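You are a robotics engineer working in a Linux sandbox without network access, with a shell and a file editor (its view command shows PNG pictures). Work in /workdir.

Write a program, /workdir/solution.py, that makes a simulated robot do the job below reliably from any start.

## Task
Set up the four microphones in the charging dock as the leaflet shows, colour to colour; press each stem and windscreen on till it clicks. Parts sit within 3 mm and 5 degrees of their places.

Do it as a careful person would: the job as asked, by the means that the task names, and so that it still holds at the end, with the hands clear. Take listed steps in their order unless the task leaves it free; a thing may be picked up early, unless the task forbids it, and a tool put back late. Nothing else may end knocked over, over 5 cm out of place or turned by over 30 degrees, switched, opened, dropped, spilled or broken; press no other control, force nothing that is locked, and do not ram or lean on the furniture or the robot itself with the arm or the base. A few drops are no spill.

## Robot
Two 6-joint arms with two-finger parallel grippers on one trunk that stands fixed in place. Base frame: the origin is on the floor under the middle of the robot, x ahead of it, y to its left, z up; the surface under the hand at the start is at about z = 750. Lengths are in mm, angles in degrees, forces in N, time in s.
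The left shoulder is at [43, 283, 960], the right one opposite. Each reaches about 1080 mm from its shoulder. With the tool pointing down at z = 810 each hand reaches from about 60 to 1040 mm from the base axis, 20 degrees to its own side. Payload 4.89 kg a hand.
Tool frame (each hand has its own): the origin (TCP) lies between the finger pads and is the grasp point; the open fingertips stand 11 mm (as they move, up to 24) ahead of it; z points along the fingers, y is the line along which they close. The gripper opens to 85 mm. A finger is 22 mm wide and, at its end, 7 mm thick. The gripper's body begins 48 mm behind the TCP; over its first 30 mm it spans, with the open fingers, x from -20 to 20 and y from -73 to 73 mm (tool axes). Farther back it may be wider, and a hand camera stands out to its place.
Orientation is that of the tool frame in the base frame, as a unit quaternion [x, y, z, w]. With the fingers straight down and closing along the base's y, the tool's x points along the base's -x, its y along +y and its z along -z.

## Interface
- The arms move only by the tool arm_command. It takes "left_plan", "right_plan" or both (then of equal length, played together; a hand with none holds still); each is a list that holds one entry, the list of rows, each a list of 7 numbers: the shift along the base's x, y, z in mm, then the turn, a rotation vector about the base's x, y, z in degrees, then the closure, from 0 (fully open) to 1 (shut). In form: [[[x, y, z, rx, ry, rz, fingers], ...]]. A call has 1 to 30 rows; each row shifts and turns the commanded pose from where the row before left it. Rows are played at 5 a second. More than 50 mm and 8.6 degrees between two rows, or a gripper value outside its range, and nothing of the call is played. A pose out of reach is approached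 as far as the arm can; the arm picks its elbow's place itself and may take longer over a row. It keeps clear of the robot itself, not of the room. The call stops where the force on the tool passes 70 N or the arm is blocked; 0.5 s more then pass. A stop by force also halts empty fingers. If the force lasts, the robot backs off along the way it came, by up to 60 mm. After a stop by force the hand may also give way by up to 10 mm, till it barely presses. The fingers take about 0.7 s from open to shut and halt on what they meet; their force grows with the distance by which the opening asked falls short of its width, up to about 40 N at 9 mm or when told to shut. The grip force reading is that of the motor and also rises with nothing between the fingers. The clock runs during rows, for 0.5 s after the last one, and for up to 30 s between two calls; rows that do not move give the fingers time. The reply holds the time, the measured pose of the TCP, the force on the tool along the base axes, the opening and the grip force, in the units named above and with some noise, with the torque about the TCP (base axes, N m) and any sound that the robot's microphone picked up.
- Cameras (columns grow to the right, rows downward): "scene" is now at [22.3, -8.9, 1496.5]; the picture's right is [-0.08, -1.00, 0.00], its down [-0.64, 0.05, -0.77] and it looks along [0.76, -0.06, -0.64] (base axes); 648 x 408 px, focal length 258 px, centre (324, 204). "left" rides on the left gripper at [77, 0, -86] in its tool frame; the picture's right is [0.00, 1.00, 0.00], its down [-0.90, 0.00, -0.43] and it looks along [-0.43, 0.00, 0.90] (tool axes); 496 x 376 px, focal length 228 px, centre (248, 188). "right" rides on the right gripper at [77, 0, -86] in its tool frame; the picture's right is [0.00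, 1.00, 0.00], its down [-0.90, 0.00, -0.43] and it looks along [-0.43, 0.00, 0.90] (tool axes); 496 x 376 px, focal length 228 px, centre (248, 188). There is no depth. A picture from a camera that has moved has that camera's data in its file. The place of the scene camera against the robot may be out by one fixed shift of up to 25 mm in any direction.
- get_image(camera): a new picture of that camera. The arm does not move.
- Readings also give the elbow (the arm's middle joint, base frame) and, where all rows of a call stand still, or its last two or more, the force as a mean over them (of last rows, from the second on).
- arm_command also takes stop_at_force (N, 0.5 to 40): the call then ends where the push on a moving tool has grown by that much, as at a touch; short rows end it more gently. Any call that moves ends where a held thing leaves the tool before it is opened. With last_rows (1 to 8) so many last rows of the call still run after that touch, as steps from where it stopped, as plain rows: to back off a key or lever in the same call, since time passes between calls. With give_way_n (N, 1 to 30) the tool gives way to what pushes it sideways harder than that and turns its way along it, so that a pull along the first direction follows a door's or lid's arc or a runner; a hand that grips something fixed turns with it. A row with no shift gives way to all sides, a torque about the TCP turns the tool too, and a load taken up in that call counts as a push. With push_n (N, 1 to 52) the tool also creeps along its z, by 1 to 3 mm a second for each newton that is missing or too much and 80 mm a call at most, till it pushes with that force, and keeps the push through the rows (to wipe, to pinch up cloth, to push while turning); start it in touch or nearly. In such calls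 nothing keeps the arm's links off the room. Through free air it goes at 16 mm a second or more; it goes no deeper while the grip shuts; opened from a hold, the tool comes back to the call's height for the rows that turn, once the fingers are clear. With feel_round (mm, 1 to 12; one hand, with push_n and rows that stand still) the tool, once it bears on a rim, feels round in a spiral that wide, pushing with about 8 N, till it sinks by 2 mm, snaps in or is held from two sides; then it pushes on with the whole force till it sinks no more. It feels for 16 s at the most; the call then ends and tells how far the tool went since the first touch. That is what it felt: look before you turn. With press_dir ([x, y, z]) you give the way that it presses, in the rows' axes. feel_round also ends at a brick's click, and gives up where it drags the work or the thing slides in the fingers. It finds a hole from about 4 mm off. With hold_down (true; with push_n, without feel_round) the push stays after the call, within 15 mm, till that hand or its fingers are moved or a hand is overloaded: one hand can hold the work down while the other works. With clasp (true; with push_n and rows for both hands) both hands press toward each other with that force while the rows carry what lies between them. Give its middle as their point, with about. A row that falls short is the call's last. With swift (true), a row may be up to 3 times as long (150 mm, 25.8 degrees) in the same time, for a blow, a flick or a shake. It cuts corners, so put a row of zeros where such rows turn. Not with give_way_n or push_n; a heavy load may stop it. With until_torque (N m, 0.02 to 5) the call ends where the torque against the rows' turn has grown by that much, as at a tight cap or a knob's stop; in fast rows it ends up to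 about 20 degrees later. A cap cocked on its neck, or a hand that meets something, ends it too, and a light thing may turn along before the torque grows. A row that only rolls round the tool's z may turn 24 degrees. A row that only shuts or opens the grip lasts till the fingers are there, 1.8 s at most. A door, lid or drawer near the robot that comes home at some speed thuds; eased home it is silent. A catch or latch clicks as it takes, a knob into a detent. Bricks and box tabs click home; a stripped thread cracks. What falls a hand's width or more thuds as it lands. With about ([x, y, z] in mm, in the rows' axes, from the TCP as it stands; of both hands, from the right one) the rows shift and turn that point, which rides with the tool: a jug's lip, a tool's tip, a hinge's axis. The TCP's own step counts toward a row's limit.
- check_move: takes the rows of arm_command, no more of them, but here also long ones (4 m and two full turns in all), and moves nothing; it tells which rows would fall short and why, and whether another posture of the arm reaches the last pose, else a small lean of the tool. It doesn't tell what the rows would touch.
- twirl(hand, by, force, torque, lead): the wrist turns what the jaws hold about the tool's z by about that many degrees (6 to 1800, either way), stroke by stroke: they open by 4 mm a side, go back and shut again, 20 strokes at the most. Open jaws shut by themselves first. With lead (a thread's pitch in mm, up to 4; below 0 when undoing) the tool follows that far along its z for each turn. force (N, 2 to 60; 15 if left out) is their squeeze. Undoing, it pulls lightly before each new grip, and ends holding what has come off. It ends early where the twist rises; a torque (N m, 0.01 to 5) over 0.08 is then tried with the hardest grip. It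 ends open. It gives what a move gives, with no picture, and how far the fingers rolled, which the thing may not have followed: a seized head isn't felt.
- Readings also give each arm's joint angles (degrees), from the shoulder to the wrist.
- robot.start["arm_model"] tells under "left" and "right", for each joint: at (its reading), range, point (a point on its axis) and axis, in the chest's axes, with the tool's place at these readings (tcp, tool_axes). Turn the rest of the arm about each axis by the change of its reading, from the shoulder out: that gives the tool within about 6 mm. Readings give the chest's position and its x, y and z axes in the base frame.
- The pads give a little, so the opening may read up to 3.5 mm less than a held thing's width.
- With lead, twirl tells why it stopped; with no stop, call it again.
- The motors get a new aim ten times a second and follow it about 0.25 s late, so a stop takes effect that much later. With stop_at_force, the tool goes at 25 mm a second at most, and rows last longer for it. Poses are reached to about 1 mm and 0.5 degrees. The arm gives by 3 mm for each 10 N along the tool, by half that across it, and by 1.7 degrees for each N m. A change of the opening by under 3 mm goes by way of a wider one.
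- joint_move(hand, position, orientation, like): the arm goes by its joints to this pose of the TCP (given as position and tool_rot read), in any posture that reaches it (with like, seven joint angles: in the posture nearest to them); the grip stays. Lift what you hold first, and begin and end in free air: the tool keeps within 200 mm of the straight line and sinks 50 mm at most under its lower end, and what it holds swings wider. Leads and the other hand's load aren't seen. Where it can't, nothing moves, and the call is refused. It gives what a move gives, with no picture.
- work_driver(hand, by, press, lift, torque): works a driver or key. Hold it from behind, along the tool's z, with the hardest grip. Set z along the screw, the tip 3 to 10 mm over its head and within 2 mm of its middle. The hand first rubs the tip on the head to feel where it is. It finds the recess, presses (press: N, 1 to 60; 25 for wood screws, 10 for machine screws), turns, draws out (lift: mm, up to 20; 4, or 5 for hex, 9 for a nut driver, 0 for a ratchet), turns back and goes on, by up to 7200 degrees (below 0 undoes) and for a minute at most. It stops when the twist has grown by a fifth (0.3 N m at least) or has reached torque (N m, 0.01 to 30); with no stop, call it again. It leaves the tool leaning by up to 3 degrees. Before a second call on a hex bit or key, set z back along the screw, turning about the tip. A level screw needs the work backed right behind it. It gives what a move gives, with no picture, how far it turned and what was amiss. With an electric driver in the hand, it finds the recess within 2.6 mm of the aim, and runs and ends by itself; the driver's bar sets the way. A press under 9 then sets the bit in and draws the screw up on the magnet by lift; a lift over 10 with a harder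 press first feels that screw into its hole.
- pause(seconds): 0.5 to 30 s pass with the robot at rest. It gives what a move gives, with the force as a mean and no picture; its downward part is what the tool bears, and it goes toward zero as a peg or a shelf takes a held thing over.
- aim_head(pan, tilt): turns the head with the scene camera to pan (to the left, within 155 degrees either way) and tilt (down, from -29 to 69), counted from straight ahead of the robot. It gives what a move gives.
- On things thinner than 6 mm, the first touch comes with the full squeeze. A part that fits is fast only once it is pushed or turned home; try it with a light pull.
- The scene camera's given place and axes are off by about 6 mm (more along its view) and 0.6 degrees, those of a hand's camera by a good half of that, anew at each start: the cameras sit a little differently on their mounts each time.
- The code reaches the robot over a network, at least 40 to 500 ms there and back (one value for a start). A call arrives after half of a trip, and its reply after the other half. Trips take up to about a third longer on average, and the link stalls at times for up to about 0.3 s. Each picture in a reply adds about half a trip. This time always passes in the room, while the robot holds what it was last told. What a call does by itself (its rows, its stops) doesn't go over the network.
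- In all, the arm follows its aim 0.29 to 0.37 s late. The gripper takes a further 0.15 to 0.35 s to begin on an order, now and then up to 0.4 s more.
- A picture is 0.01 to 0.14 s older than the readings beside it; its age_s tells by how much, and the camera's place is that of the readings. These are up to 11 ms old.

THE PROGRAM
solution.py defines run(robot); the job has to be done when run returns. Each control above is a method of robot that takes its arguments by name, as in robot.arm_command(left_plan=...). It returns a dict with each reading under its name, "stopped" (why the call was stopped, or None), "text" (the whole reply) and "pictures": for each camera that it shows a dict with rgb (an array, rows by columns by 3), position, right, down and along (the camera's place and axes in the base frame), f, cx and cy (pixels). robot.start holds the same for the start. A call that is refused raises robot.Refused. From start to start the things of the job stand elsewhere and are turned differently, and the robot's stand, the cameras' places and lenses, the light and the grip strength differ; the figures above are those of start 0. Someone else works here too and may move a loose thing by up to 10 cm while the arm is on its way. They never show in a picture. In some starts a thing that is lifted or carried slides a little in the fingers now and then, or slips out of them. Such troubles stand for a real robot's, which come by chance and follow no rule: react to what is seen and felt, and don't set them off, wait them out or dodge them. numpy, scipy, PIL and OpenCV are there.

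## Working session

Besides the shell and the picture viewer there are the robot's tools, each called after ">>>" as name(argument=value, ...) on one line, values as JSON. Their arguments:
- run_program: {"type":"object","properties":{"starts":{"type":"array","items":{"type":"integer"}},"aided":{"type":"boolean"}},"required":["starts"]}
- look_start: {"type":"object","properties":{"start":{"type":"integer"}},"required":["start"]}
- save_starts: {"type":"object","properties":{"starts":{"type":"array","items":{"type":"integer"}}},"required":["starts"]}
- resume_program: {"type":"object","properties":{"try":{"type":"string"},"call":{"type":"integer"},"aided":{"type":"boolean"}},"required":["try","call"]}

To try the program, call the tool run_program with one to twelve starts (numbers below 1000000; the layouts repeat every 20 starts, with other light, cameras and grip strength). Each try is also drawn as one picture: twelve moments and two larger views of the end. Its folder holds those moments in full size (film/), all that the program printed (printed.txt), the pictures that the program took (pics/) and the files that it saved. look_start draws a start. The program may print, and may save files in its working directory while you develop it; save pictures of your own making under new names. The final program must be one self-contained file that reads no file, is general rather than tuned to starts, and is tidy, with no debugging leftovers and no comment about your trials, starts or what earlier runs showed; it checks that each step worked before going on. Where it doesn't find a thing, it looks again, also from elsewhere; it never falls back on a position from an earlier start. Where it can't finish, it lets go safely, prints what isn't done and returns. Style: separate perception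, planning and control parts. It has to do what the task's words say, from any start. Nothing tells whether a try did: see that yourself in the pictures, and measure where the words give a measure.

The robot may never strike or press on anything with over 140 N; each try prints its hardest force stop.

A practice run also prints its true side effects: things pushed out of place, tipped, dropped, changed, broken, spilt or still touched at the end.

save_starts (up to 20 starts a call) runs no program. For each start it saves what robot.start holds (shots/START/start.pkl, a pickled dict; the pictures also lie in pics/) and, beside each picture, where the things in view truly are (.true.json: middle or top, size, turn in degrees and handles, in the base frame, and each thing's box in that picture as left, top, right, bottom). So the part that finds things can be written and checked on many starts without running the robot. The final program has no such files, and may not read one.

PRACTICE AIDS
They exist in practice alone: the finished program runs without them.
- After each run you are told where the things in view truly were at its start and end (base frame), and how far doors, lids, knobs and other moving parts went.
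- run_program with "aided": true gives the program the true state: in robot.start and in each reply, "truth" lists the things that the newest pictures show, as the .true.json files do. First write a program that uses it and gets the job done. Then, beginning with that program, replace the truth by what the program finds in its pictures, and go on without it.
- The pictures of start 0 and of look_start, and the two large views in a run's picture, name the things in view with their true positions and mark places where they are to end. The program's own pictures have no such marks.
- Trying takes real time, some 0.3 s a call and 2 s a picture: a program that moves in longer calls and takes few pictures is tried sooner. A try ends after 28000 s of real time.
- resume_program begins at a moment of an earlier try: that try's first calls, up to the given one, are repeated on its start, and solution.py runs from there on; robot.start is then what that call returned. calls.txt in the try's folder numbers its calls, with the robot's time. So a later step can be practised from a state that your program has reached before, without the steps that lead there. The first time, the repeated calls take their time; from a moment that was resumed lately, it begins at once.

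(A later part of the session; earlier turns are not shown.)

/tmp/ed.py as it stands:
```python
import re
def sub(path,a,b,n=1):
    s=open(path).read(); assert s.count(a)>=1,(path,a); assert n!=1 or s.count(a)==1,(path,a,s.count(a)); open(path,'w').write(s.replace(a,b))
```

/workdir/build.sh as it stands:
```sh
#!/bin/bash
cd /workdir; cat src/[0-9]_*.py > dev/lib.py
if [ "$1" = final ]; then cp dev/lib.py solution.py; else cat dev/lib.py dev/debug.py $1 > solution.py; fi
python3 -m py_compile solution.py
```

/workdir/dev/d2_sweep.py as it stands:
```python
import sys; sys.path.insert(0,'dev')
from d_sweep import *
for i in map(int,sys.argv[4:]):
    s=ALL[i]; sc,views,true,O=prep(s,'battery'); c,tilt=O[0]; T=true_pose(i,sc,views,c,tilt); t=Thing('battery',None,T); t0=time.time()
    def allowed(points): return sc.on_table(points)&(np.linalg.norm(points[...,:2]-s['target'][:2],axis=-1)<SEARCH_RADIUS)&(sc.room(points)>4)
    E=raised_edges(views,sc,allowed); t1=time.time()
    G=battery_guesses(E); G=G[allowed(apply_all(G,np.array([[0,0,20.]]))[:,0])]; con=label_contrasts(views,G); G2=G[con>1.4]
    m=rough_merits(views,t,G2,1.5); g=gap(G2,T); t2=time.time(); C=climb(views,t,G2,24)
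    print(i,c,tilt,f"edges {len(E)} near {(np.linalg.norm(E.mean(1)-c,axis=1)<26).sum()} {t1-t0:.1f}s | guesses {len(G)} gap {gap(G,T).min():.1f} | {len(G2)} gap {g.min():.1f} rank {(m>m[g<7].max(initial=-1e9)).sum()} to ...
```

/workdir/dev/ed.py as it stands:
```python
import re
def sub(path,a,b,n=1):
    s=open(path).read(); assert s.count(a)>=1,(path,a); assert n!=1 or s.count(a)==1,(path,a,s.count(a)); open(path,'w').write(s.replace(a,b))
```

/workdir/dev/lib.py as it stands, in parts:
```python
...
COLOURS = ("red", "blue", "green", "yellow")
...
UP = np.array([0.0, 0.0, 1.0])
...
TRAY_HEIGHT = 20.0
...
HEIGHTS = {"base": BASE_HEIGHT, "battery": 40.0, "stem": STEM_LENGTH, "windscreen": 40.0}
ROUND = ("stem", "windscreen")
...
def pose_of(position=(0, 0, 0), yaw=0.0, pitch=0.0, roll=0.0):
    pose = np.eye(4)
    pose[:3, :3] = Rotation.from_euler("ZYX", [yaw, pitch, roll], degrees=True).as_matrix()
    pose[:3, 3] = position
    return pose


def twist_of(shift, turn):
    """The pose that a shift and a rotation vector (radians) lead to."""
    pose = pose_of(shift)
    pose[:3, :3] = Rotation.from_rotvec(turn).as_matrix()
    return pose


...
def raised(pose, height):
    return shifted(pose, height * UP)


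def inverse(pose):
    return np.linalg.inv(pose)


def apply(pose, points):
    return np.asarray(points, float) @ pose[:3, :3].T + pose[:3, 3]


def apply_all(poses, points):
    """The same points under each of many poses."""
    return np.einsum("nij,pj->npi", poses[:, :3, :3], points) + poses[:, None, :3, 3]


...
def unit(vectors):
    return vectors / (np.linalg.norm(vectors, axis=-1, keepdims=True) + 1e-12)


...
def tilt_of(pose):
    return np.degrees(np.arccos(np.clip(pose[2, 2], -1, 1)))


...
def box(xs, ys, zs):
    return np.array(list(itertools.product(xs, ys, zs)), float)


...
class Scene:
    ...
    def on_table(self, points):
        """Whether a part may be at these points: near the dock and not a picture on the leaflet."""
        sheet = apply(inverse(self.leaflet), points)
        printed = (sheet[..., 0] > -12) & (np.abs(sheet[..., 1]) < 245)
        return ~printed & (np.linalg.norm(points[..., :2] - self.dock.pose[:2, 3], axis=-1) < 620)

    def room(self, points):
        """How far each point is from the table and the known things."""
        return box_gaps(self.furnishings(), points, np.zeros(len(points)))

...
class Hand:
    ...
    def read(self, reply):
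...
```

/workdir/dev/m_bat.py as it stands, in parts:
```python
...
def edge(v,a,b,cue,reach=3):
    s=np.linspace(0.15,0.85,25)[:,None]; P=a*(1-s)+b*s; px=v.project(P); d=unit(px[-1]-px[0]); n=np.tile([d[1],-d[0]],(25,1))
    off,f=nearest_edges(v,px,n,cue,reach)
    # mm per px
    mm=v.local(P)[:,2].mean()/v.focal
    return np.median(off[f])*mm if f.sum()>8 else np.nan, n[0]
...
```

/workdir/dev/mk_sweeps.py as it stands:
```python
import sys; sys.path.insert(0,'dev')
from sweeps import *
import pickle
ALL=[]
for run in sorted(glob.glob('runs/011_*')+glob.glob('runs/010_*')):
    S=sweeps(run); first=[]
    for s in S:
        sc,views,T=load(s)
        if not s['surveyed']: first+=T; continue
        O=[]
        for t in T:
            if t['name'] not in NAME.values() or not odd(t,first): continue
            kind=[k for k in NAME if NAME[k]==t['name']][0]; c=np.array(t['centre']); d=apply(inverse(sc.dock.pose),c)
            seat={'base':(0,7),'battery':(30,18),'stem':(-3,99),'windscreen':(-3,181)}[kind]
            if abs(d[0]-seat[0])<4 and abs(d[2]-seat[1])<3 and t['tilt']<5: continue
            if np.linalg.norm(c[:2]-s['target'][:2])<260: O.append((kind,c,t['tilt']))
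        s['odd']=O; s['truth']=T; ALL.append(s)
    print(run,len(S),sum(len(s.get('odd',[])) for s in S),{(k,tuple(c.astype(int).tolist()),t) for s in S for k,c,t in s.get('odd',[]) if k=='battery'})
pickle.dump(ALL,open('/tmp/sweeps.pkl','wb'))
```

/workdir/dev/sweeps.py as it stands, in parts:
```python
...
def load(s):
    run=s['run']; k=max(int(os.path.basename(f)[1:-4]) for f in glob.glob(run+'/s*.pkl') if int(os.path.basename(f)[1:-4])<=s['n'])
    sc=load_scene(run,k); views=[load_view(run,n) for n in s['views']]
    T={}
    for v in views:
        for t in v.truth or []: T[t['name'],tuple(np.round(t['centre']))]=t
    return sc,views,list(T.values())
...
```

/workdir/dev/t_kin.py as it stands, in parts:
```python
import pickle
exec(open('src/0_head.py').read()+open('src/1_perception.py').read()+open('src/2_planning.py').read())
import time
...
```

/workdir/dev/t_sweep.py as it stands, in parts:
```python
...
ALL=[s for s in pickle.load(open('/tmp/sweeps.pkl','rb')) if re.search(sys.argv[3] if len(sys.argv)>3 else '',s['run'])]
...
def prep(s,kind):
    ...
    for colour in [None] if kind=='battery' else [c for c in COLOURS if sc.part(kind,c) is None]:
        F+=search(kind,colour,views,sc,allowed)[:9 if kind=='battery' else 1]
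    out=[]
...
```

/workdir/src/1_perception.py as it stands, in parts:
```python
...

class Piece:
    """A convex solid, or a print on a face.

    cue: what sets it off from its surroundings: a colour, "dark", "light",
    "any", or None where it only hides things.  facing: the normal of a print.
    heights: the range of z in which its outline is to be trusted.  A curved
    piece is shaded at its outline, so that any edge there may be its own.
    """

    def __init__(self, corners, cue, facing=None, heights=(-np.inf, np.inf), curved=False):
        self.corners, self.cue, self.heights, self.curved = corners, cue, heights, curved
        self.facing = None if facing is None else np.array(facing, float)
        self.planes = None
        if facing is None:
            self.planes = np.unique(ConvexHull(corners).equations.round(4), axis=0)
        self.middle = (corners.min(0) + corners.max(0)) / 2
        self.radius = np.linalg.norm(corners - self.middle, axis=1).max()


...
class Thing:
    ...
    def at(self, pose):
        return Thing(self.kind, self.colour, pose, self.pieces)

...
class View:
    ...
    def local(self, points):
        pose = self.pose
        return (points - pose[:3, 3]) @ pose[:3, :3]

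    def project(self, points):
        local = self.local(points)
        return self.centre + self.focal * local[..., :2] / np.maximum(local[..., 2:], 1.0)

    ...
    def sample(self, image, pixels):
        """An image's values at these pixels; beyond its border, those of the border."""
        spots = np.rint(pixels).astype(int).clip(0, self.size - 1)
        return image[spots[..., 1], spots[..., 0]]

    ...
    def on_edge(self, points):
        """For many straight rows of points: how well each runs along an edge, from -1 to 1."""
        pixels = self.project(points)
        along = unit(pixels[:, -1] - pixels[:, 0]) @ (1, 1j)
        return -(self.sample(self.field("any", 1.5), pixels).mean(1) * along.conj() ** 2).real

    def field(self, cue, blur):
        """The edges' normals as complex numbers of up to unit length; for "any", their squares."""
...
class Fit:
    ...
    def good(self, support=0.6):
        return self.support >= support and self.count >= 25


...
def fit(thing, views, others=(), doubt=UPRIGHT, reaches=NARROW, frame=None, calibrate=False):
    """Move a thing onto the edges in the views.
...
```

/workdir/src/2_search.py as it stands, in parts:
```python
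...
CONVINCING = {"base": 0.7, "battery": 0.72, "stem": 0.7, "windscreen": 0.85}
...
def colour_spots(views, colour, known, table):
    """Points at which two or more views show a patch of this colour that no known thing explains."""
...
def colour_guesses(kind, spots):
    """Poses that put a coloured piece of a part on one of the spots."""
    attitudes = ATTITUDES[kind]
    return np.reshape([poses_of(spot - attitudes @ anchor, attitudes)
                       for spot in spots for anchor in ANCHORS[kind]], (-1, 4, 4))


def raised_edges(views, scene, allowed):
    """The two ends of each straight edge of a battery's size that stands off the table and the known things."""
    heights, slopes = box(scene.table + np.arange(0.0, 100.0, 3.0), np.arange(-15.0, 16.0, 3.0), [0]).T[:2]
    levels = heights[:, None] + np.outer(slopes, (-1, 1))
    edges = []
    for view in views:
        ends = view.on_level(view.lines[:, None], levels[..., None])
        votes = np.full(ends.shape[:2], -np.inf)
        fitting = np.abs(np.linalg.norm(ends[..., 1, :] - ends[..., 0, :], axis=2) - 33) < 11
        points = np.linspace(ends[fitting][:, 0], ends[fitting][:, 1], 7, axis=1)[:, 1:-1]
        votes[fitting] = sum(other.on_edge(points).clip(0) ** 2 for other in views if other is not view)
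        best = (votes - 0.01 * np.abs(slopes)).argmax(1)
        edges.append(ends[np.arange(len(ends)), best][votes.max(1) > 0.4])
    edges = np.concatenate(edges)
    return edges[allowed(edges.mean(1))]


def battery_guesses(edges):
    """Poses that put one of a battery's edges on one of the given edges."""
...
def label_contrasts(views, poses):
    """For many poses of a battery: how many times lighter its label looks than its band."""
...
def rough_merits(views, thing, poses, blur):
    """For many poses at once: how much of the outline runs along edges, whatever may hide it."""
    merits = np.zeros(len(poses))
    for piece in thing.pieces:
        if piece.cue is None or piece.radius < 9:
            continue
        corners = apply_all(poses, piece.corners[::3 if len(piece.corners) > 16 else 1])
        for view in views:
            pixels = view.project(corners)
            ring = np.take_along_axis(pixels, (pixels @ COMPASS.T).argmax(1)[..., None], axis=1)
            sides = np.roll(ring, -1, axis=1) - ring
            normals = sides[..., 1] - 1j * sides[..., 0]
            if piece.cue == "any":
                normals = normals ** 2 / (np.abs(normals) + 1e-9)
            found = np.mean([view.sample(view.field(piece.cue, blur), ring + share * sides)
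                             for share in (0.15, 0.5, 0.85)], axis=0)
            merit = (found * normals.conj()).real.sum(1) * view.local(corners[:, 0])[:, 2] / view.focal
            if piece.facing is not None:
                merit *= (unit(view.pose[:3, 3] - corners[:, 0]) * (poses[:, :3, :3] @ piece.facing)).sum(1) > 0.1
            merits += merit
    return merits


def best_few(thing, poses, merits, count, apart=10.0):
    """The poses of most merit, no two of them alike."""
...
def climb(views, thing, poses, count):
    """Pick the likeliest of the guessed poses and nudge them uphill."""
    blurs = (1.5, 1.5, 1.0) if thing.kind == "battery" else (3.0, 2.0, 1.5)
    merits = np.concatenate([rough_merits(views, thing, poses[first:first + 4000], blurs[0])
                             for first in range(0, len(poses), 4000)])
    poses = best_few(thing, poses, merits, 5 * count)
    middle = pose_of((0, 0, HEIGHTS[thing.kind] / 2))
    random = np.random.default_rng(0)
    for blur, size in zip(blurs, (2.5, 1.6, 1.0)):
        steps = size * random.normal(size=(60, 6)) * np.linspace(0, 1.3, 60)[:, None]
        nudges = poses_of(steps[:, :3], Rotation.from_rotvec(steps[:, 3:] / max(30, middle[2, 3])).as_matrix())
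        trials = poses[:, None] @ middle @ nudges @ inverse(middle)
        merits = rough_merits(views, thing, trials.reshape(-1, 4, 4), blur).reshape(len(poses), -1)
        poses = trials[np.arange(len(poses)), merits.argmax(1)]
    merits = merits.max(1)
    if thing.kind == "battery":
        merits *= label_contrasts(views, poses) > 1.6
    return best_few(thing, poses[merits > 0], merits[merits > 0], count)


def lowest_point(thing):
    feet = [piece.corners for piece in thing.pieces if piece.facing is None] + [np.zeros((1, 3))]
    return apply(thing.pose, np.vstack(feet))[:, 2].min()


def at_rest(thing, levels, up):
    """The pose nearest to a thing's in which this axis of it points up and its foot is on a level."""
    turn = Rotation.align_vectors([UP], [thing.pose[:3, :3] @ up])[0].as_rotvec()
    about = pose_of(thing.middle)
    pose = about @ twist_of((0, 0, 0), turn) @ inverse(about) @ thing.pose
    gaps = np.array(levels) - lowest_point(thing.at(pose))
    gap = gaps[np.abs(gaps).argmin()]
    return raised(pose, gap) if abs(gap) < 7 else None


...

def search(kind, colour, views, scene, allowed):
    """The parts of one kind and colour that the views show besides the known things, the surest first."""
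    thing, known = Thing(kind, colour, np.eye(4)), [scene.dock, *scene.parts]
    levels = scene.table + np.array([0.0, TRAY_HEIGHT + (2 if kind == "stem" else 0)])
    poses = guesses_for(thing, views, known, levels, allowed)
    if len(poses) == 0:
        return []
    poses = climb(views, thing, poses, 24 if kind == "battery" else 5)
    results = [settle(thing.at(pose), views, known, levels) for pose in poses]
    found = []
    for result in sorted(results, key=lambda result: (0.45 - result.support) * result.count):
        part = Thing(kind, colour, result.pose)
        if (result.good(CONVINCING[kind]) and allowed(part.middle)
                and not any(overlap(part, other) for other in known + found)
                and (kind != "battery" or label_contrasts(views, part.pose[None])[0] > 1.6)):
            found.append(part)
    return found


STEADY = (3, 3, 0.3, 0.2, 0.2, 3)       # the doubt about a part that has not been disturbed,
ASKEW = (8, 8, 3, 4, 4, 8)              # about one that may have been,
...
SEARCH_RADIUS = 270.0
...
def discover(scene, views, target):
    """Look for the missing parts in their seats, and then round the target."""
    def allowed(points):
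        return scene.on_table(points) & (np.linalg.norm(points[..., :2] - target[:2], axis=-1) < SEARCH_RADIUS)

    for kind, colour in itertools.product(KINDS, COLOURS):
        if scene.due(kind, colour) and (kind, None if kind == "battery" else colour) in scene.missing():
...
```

View /tmp/a.png

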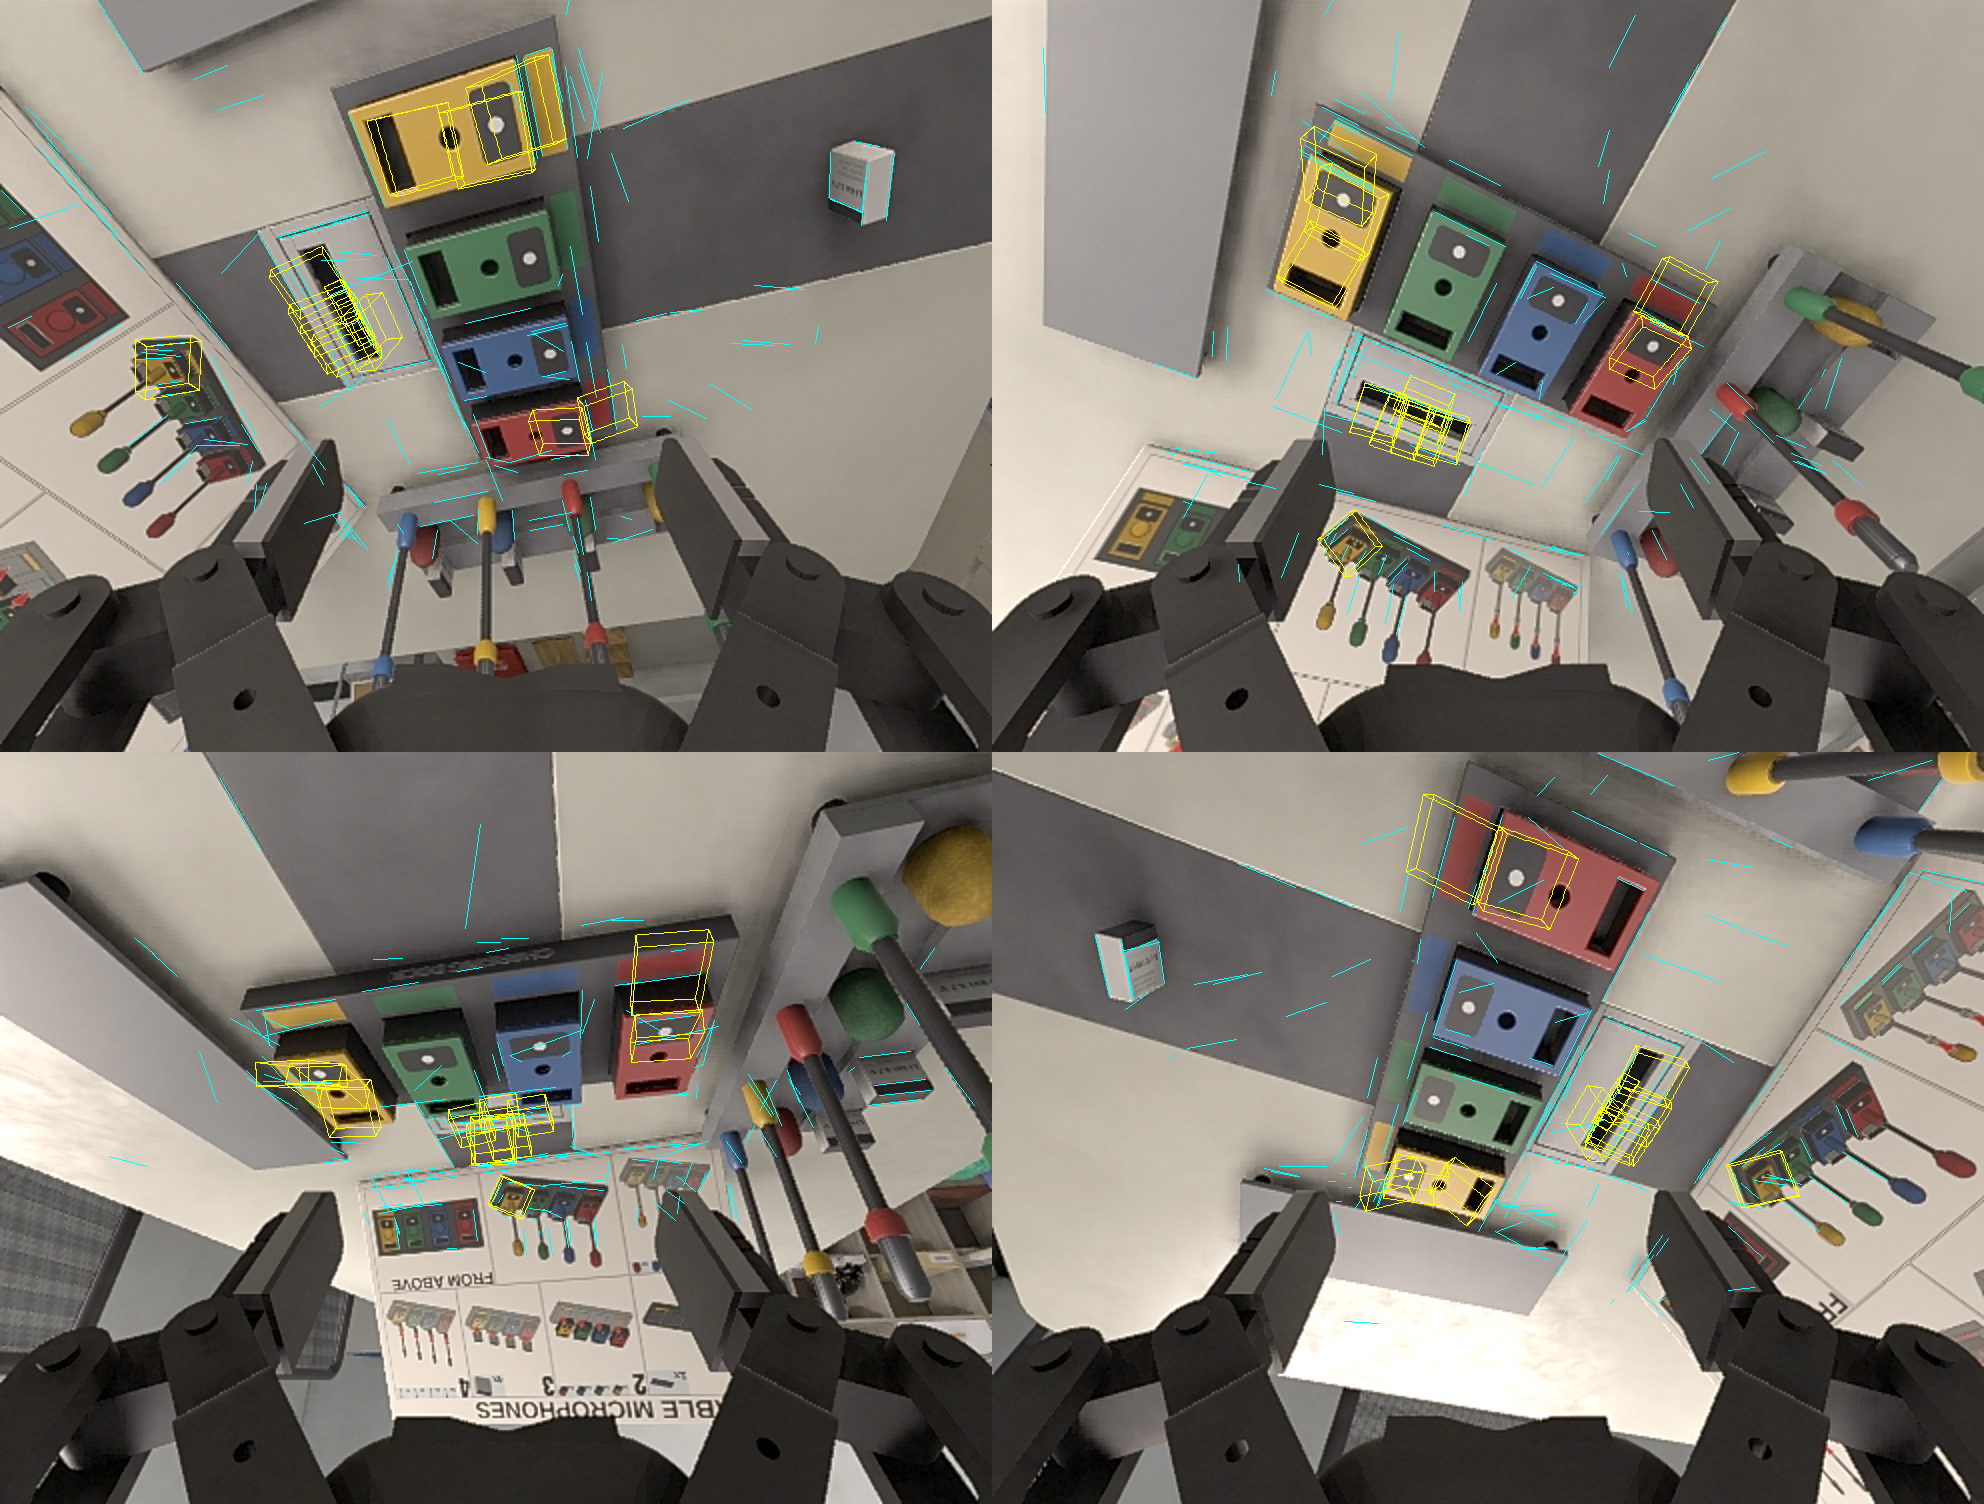

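```bash
cd /workdir && export OMP_NUM_THREADS=1 OPENBLAS_NUM_THREADS=1 && python3 - <<'E'
import sys; sys.path.insert(0,'dev')
from ed import sub
sub('src/1_perception.py','''        """For many straight rows of points: how well each runs along an edge, from -1 to 1."""
        pixels = self.project(points)
        along = unit(pixels[:, -1] - pixels[:, 0]) @ (1, 1j)
        return -(self.sample(self.field("any", 1.5), pixels).mean(1) * along.conj() ** 2).real
''','''        """For many straight rows of points: how much better than by chance each runs along an edge."""
        pixels = self.project(points)
        along = unit(pixels[:, -1] - pixels[:, 0]) @ (1, 1j)
        agreement = -(self.sample(self.field("any", 1.5), pixels).mean(1) * along.conj() ** 2).real
        return agreement.clip(0) - CHANCE * self.sample(self.open_to_view, pixels).mean(1)
''')
sub('src/1_perception.py','''

class Piece:''','''CHANCE = 0.4            # how well a wrong outline may agree with the edges in a picture


class Piece:''')
sub('src/2_search.py','sum(other.on_edge(points).clip(0) ** 2 for other in views if other is not view)','sum(other.on_edge(points) for other in views if other is not view)')
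sub('src/2_search.py','votes.max(1) > 0.4]','votes.max(1) > VOTE]')
sub('src/2_search.py','''def raised_edges''','''VOTE=0.3
def raised_edges''')
sub('src/2_search.py','''            merit = (found * normals.conj()).real.sum(1) * view.local(corners[:, 0])[:, 2] / view.focal
''','''            chance = CHANCE * view.sample(view.open_to_view, ring + sides / 2) * np.abs(normals)
            merit = ((found * normals.conj()).real - chance).sum(1) * view.local(corners[:, 0])[:, 2] / view.focal
''')
E
./build.sh;  python3 dev/d2_sweep.py 21 22 51 70 91 92 94 96 102 109 110 116 119 120 123 127 135
```

```text
21 [876. 136. 790.] 0 edges 113 near 2 0.2s | guesses 21709 gap 3.2 | 3422 gap 14.4 rank 3422 top 139 0.5s | climb gap 61.2 #23 m [189.  36.]
22 [876. 136. 790.] 0 edges 128 near 1 0.3s | guesses 23786 gap 5.7 | 3308 gap 5.7 rank 499 top 102 0.7s | climb gap 78.7 #22 m [137.   7.]
51 [593.  38. 757.] 90 edges 110 near 22 0.3s | guesses 20461 gap 3.2 | 2828 gap 3.2 rank 0 top 396 0.7s | climb gap 4.2 #0 m [377.  62.]
70 [593.  38. 757.] 90 edges 116 near 0 0.2s | guesses 21125 gap 69.4 | 3193 gap 82.8 rank 3193 top 57 0.5s | climb gap 250.8 #14 m [126.  18.]
91 [674. -66. 770.] 180 edges 121 near 10 0.3s | guesses 23843 gap 0.5 | 3672 gap 0.5 rank 0 top 227 0.8s | climb gap 0.6 #0 m [236.  18.]
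92 [674. -66. 770.] 180 edges 137 near 16 0.3s | guesses 27147 gap 0.8 | 3793 gap 0.8 rank 0 top 118 0.8s | climb gap 1.7 #0 m [119.   2.]
94 [674. -65. 770.] 180 edges 152 near 19 0.3s | guesses 28901 gap 1.0 | 4193 gap 1.0 rank 0 top 133 0.9s | climb gap 3.2 #0 m [146.   3.]
96 [674. -65. 770.] 180 edges 114 near 12 0.2s | guesses 21342 gap 0.7 | 3850 gap 0.7 rank 0 top 129 0.7s | climb gap 2.1 #0 m [145.  17.]
102 [671. -64. 770.] 180 edges 89 near 6 0.3s | guesses 17567 gap 2.4 | 1989 gap 6.1 rank 217 top 137 0.5s | climb gap 145.2 #15 m [231.  14.]
109 [ 830. -157.  811.] 52 edges 113 near 7 0.3s | guesses 20676 gap 2.0 | 2962 gap 2.0 rank 0 top 92 0.6s | climb gap 1.6 #0 m [154.   0.]
110 [ 830. -157.  811.] 52 edges 109 near 15 0.3s | guesses 21628 gap 2.3 | 3441 gap 2.3 rank 0 top 128 0.7s | climb gap 1.9 #0 m [286.  10.]
116 [ 572. -104.  768.] 90 edges 111 near 7 0.3s | guesses 21535 gap 1.0 | 2948 gap 1.0 rank 0 top 118 0.6s | climb gap 1.5 #0 m [150.   1.]
119 [820. 109. 806.] 0 edges 107 near 0 0.2s | guesses 20052 gap 24.4 | 2684 gap 35.5 rank 2684 top 79 0.5s | climb gap 99.0 #20 m [144.  20.]
120 [820. 109. 806.] 0 edges 122 near 10 0.3s | guesses 23772 gap 4.4 | 3416 gap 4.4 rank 3 top 90 0.7s | climb gap 2.7 #0 m [81.  1.]
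123 [821. 109. 806.] 0 edges 129 near 3 0.2s | guesses 23765 gap 6.6 | 3341 gap 6.6 rank 682 top 123 0.6s | climb gap 104.5 #10 m [146.  30.]
127 [820. 107. 806.] 0 edges 94 near 10 0.2s | guesses 17601 gap 1.7 | 2241 gap 1.7 rank 0 top 199 0.5s | climb gap 2.0 #0 m [256.  69.]
135 [821. 103. 806.] 0 edges 85 near 10 0.2s | guesses 16291 gap 2.0 | 1834 gap 2.0 rank 0 top 127 0.5s | climb gap 2.9 #1 m [206.  33.]
```

```bash
cd /workdir && export OMP_NUM_THREADS=1 OPENBLAS_NUM_THREADS=1 && python3 - <<'E'
import sys; sys.path.insert(0,'dev')
from ed import sub
s=open('src/2_search.py').read()
i=s.index('def at_rest'); j=s.index('STEADY = ')
s=s[:i]+'''def at_rest(thing, table, up):
    """The pose nearest to a thing's in which this axis of it points up, and whether it is on a known level."""
    turn = Rotation.align_vectors([UP], [thing.pose[:3, :3] @ up])[0].as_rotvec()
    about = pose_of(thing.middle)
    pose = about @ twist_of((0, 0, 0), turn) @ inverse(about) @ thing.pose
    gaps = table + np.array([0, TRAY_HEIGHT + 2 * (thing.kind == "stem")]) - lowest_point(thing.at(pose))
    gap = gaps[np.abs(gaps).argmin()]
    return (raised(pose, gap), True) if abs(gap) < 7 else (pose, False)


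def settle(thing, views, scene):
    """Fit a guess freely; prefer a pose at rest, and most of all an upright one, if it does as well."""
    free = fit(thing, views, scene.solids, (10, 10, 10, 20, 20, 20), (5, 4, 2.5, 2, 2), pose_of(thing.middle))
    best, most = free, free.support
    up = free.pose[2, :3]
    if thing.kind in ROUND:
        nearest = unit(up * (1, 1, 0) if abs(up[2]) < 0.7 else up * (0, 0, 1))
    else:
        nearest = unit(up * (np.abs(up) == np.abs(up).max()))
    upright = nearest[2] > 0.5
    options = [(nearest, 0.15 if upright else 0.1)] + [(UP, 0.15)] * (thing.kind == "windscreen" and not upright)
    for axis, bonus in options if free.support > 0.3 else ():
        pose, level = at_rest(thing.at(free.pose), scene.table, axis)
        result = fit(thing.at(pose), views, scene.solids, (5, 5, 0.3 if level else 5, 0.1, 0.1, 10))
        merit = result.support + (bonus if level else 0.03)
        if merit > most:
            best, most = result, merit
    return Fit(best.pose, most, best.count)


def overlap(a, b):
    """Whether one thing reaches well into another."""
    axis = np.outer(np.linspace(3, HEIGHTS[a.kind] - 3, 9), UP)
    points = np.column_stack([apply(inverse(b.pose) @ a.pose, axis), np.ones(len(axis))])
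    return any(piece.planes is not None and (points @ piece.planes.T).max(1).min() < -1 for piece in b.pieces)


def search(kind, colour, views, scene, target):
    """The unknown parts of one kind and colour that the views show round the target, the surest first."""
    def nearby(points):
        return scene.on_table(points) & (np.linalg.norm(points[:, :2] - target[:2], axis=1) < SEARCH_RADIUS)

    def vacant(points):
        return nearby(points) & (scene.room(points) > 4)

    def plausible(poses):
        foot, middle, top = apply_all(poses, np.outer([0, 0.5, 1], HEIGHTS[kind] * UP)).transpose(1, 0, 2)
        lowest = np.minimum(foot[:, 2], top[:, 2]) - scene.table
        poses, middle = poses[(lowest > -8) & (lowest < 75)], middle[(lowest > -8) & (lowest < 75)]
        poses = poses[vacant(middle)]
        return poses[label_contrasts(views, poses) > 1.4] if kind == "battery" else poses

    if kind == "battery":
        poses = plausible(battery_guesses(raised_edges(views, scene.table, vacant)))
    else:
        spots = colour_spots(views, colour, [scene.dock, *scene.parts], scene.table)
        poses = plausible(colour_guesses(kind, spots[nearby(spots)]))
    if len(poses) == 0:
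        return []
    thing = Thing(kind, colour, np.eye(4))
    poses = climb(views, thing, poses, 12 if kind == "battery" else 5)
    results = [settle(thing.at(pose), views, scene) for pose in poses]
    found = []
    for result in sorted(results, key=lambda result: (0.45 - result.support) * result.count):
        part = Thing(kind, colour, result.pose)
        if (result.good(CONVINCING[kind]) and len(plausible(part.pose[None]))
                and not any(overlap(part, other) for other in scene.parts + found)):
            found.append(part)
    return found


'''+s[j:]
open('src/2_search.py','w').write(s)
sub('src/2_search.py','''    def allowed(points):
        return scene.on_table(points) & (np.linalg.norm(points[..., :2] - target[:2], axis=-1) < SEARCH_RADIUS)

''','')
sub('src/2_search.py','search(kind, colour, views, scene, allowed)\n        scene.parts','search(kind, colour, views, scene, target)\n        scene.parts')
sub('src/2_search.py','def raised_edges(views, scene, allowed):','def raised_edges(views, table, vacant):')
sub('src/2_search.py','box(scene.table + np.arange','box(table + np.arange')
sub('src/2_search.py','edges[allowed(edges.mean(1))]','edges[vacant(edges.mean(1))]')
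sub('src/2_search.py','''    if thing.kind == "battery":
        merits *= label_contrasts(views, poses) > 1.6
    return best_few(thing, poses[merits > 0], merits[merits > 0], count)''','''    return best_few(thing, poses, merits, count)''')
sub('dev/t_sweep.py',"F+=search(kind,colour,views,sc,allowed)","F+=search(kind,colour,views,sc,s['target'])")
E
./build.sh; (PART=0 python3 dev/t_sweep.py battery 3 > /tmp/o0 &  PART=1 python3 dev/t_sweep.py battery 3 > /tmp/o1; wait); sort -n /tmp/o0 /tmp/o1
```

```text
{'hit': 14, 'miss': 3, 'false': 6} 52 s
{'hit': 15, 'miss': 6, 'false': 5} 56 s
17 011_start13 140 [655.  -7.] ok t90 e1.2
21 011_start13 256 [866. 105.] MISS [876. 136. 790.] t0 FALSE#0 [837.  27. 816.] t173 s0.74 n264
22 011_start13 263 [805. -85.] MISS [876. 136. 790.] t0 FALSE#0 [927. -66. 755.] t128 s0.75 n284 FALSE#1 [ 924. -133.  760.] t129 s0.72 n288
23 011_start13 272 [805. 155.] ok t0 e0.6 FALSE#1 [855. -50. 778.] t15 s0.71 n163
24 011_start13 295 [845. -85.] FALSE#0 [719. 131. 796.] t107 s0.77 n183
30 011_start13 347 [805. 155.] FALSE#0 [ 810. -114.  803.] t87 s0.73 n307
42 011_start13 527 [ 822. -129.] ok t90 e1.3
43 011_start13 536 [805. -85.] ok t90 e1.3
51 011_start14 182 [666. -23.] MISS [593.  38. 757.] t90 FALSE#0 [594.  38. 762.] t112 s0.79 n483
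53 011_start14 257 [ 587. -136.] ok t90 e0.9
60 011_start14 397 [805. -26.] ok t90 e0.8
68 011_start14 528 [733.  16.] ok t90 e1.1
70 011_start14 597 [813.   2.] MISS [593.  38. 757.] t90
91 011_start15 205 [746. -37.] ok t180 e0.3
92 011_start15 214 [806. -85.] ok t180 e0.9
93 011_start15 259 [846. -85.] ok t180 e1.1
94 011_start15 299 [ 800. -125.] ok t180 e1.9
95 011_start15 308 [806. -85.] ok t180 e1.8
96 011_start15 328 [ 666. -131.] ok t180 e2.9 FALSE#1 [ 919. -127.  756.] t48 s0.79 n225 FALSE#2 [906. -79. 769.] t135 s0.74 n183
102 011_start15 509 [823.  72.] MISS [671. -64. 770.] t180
104 011_start15 558 [804.  26.] ok t180 e1.5
109 011_start16 153 [ 836. -195.] ok t52 e0.8
110 011_start16 162 [806. -84.] ok t52 e1.1
114 011_start16 327 [806. -84.] ok t90 e1.0
115 011_start16 349 [ 613. -130.] ok t90 e0.6
116 011_start16 358 [806. -84.] ok t90 e0.3
119 011_start16 520 [827.  44.] MISS [820. 109. 806.] t0
120 011_start16 527 [806. -84.] ok t0 e0.1
121 011_start16 560 [ 854. -120.] ok t0 e1.1
123 011_start16 608 [838. -23.] MISS [821. 109. 806.] t0 FALSE#0 [ 750. -182.  791.] t0 s0.58 n358 FALSE#1 [1021.   61.  822.] t90 s0.72 n121
125 011_start16 690 [801.  36.] ok t0 e1.8
127 011_start16 760 [787. 142.] ok t0 e1.8
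131 011_start16 812 [786. 141.] ok t0 e1.5
132 011_start16 821 [806. -84.] ok t0 e0.7
133 011_start16 845 [835. 114.] MISS [821. 103. 806.] t0
135 011_start16 863 [806. 156.] ok t0 e1.3
136 011_start16 872 [846. -84.] ok t0 e0.7
137 011_start16 881 [975. 287.] MISS [821. 103. 806.] t0
138 011_start16 888 [605. 196.] ok t0 e2.6
145 011_start16 955 [933. 147.] ok t0 e0.5
```

```bash
cd /workdir && export OMP_NUM_THREADS=1 OPENBLAS_NUM_THREADS=1 && python3 - <<'E'
import sys; sys.path.insert(0,'dev')
from ed import sub
sub('dev/mk_sweeps.py',"        if not s['surveyed']: first+=T; continue\n","        if not s['surveyed']: first+=T; s['odd']=[]; s['truth']=T; SUR.append(s); continue\n")
sub('dev/mk_sweeps.py',"ALL=[]\n","ALL=[]; SUR=[]\n")
sub('dev/mk_sweeps.py',"pickle.dump(ALL,","pickle.dump(SUR,open('/tmp/surveys.pkl','wb')); pickle.dump(ALL,")
E
python3 dev/mk_sweeps.py >/dev/null
cat > dev/c_sweep.py <<'E'
"""collect battery candidates, true and false"""
import sys; sys.argv=[sys.argv[0],'battery','1','']; sys.path.insert(0,'dev')
from t_sweep import *
SUR=pickle.load(open('/tmp/surveys.pkl','rb')); OUT=[]; _s=lib.settle; got=[]
def spy(*a): r=_s(*a); got.append(r); return r
lib.settle=spy
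for i,s in enumerate(ALL+SUR):
    if i%2!=int(part) or (s['surveyed'] and not any(k=='battery' for k,_,_ in s['odd']) and i%3) or (not s['surveyed'] and s['target'][1]<-50): continue
    sc,views,true,O=prep(s,'battery'); got.clear()
    if not s['surveyed']:
        sc.parts=[]
        for k in('base','stem','windscreen'):
            for c in COLOURS: sc.parts+=search(k,c,views,sc,s['target'])[:1]
        got.clear()
    search('battery',None,views,sc,s['target'])
    for r in got:
        p=Thing('battery',None,r.pose); e=[np.linalg.norm(p.middle-c)+abs(tilt_of(p.pose)-t)/3 for c,t in true]
        if r.support>0.6 and r.count>25: OUT.append((i,r,min(e,default=99),[(o.kind,o.colour,o.pose) for o in sc.parts]))
pickle.dump(OUT,open(f'/tmp/cand{part}.pkl','wb')); print(len(OUT),time.time()-t0)
E
(PART=0 python3 dev/c_sweep.py & PART=1 python3 dev/c_sweep.py; wait)
```

```text
211 115.41196799278259
300 288.9189941883087
```

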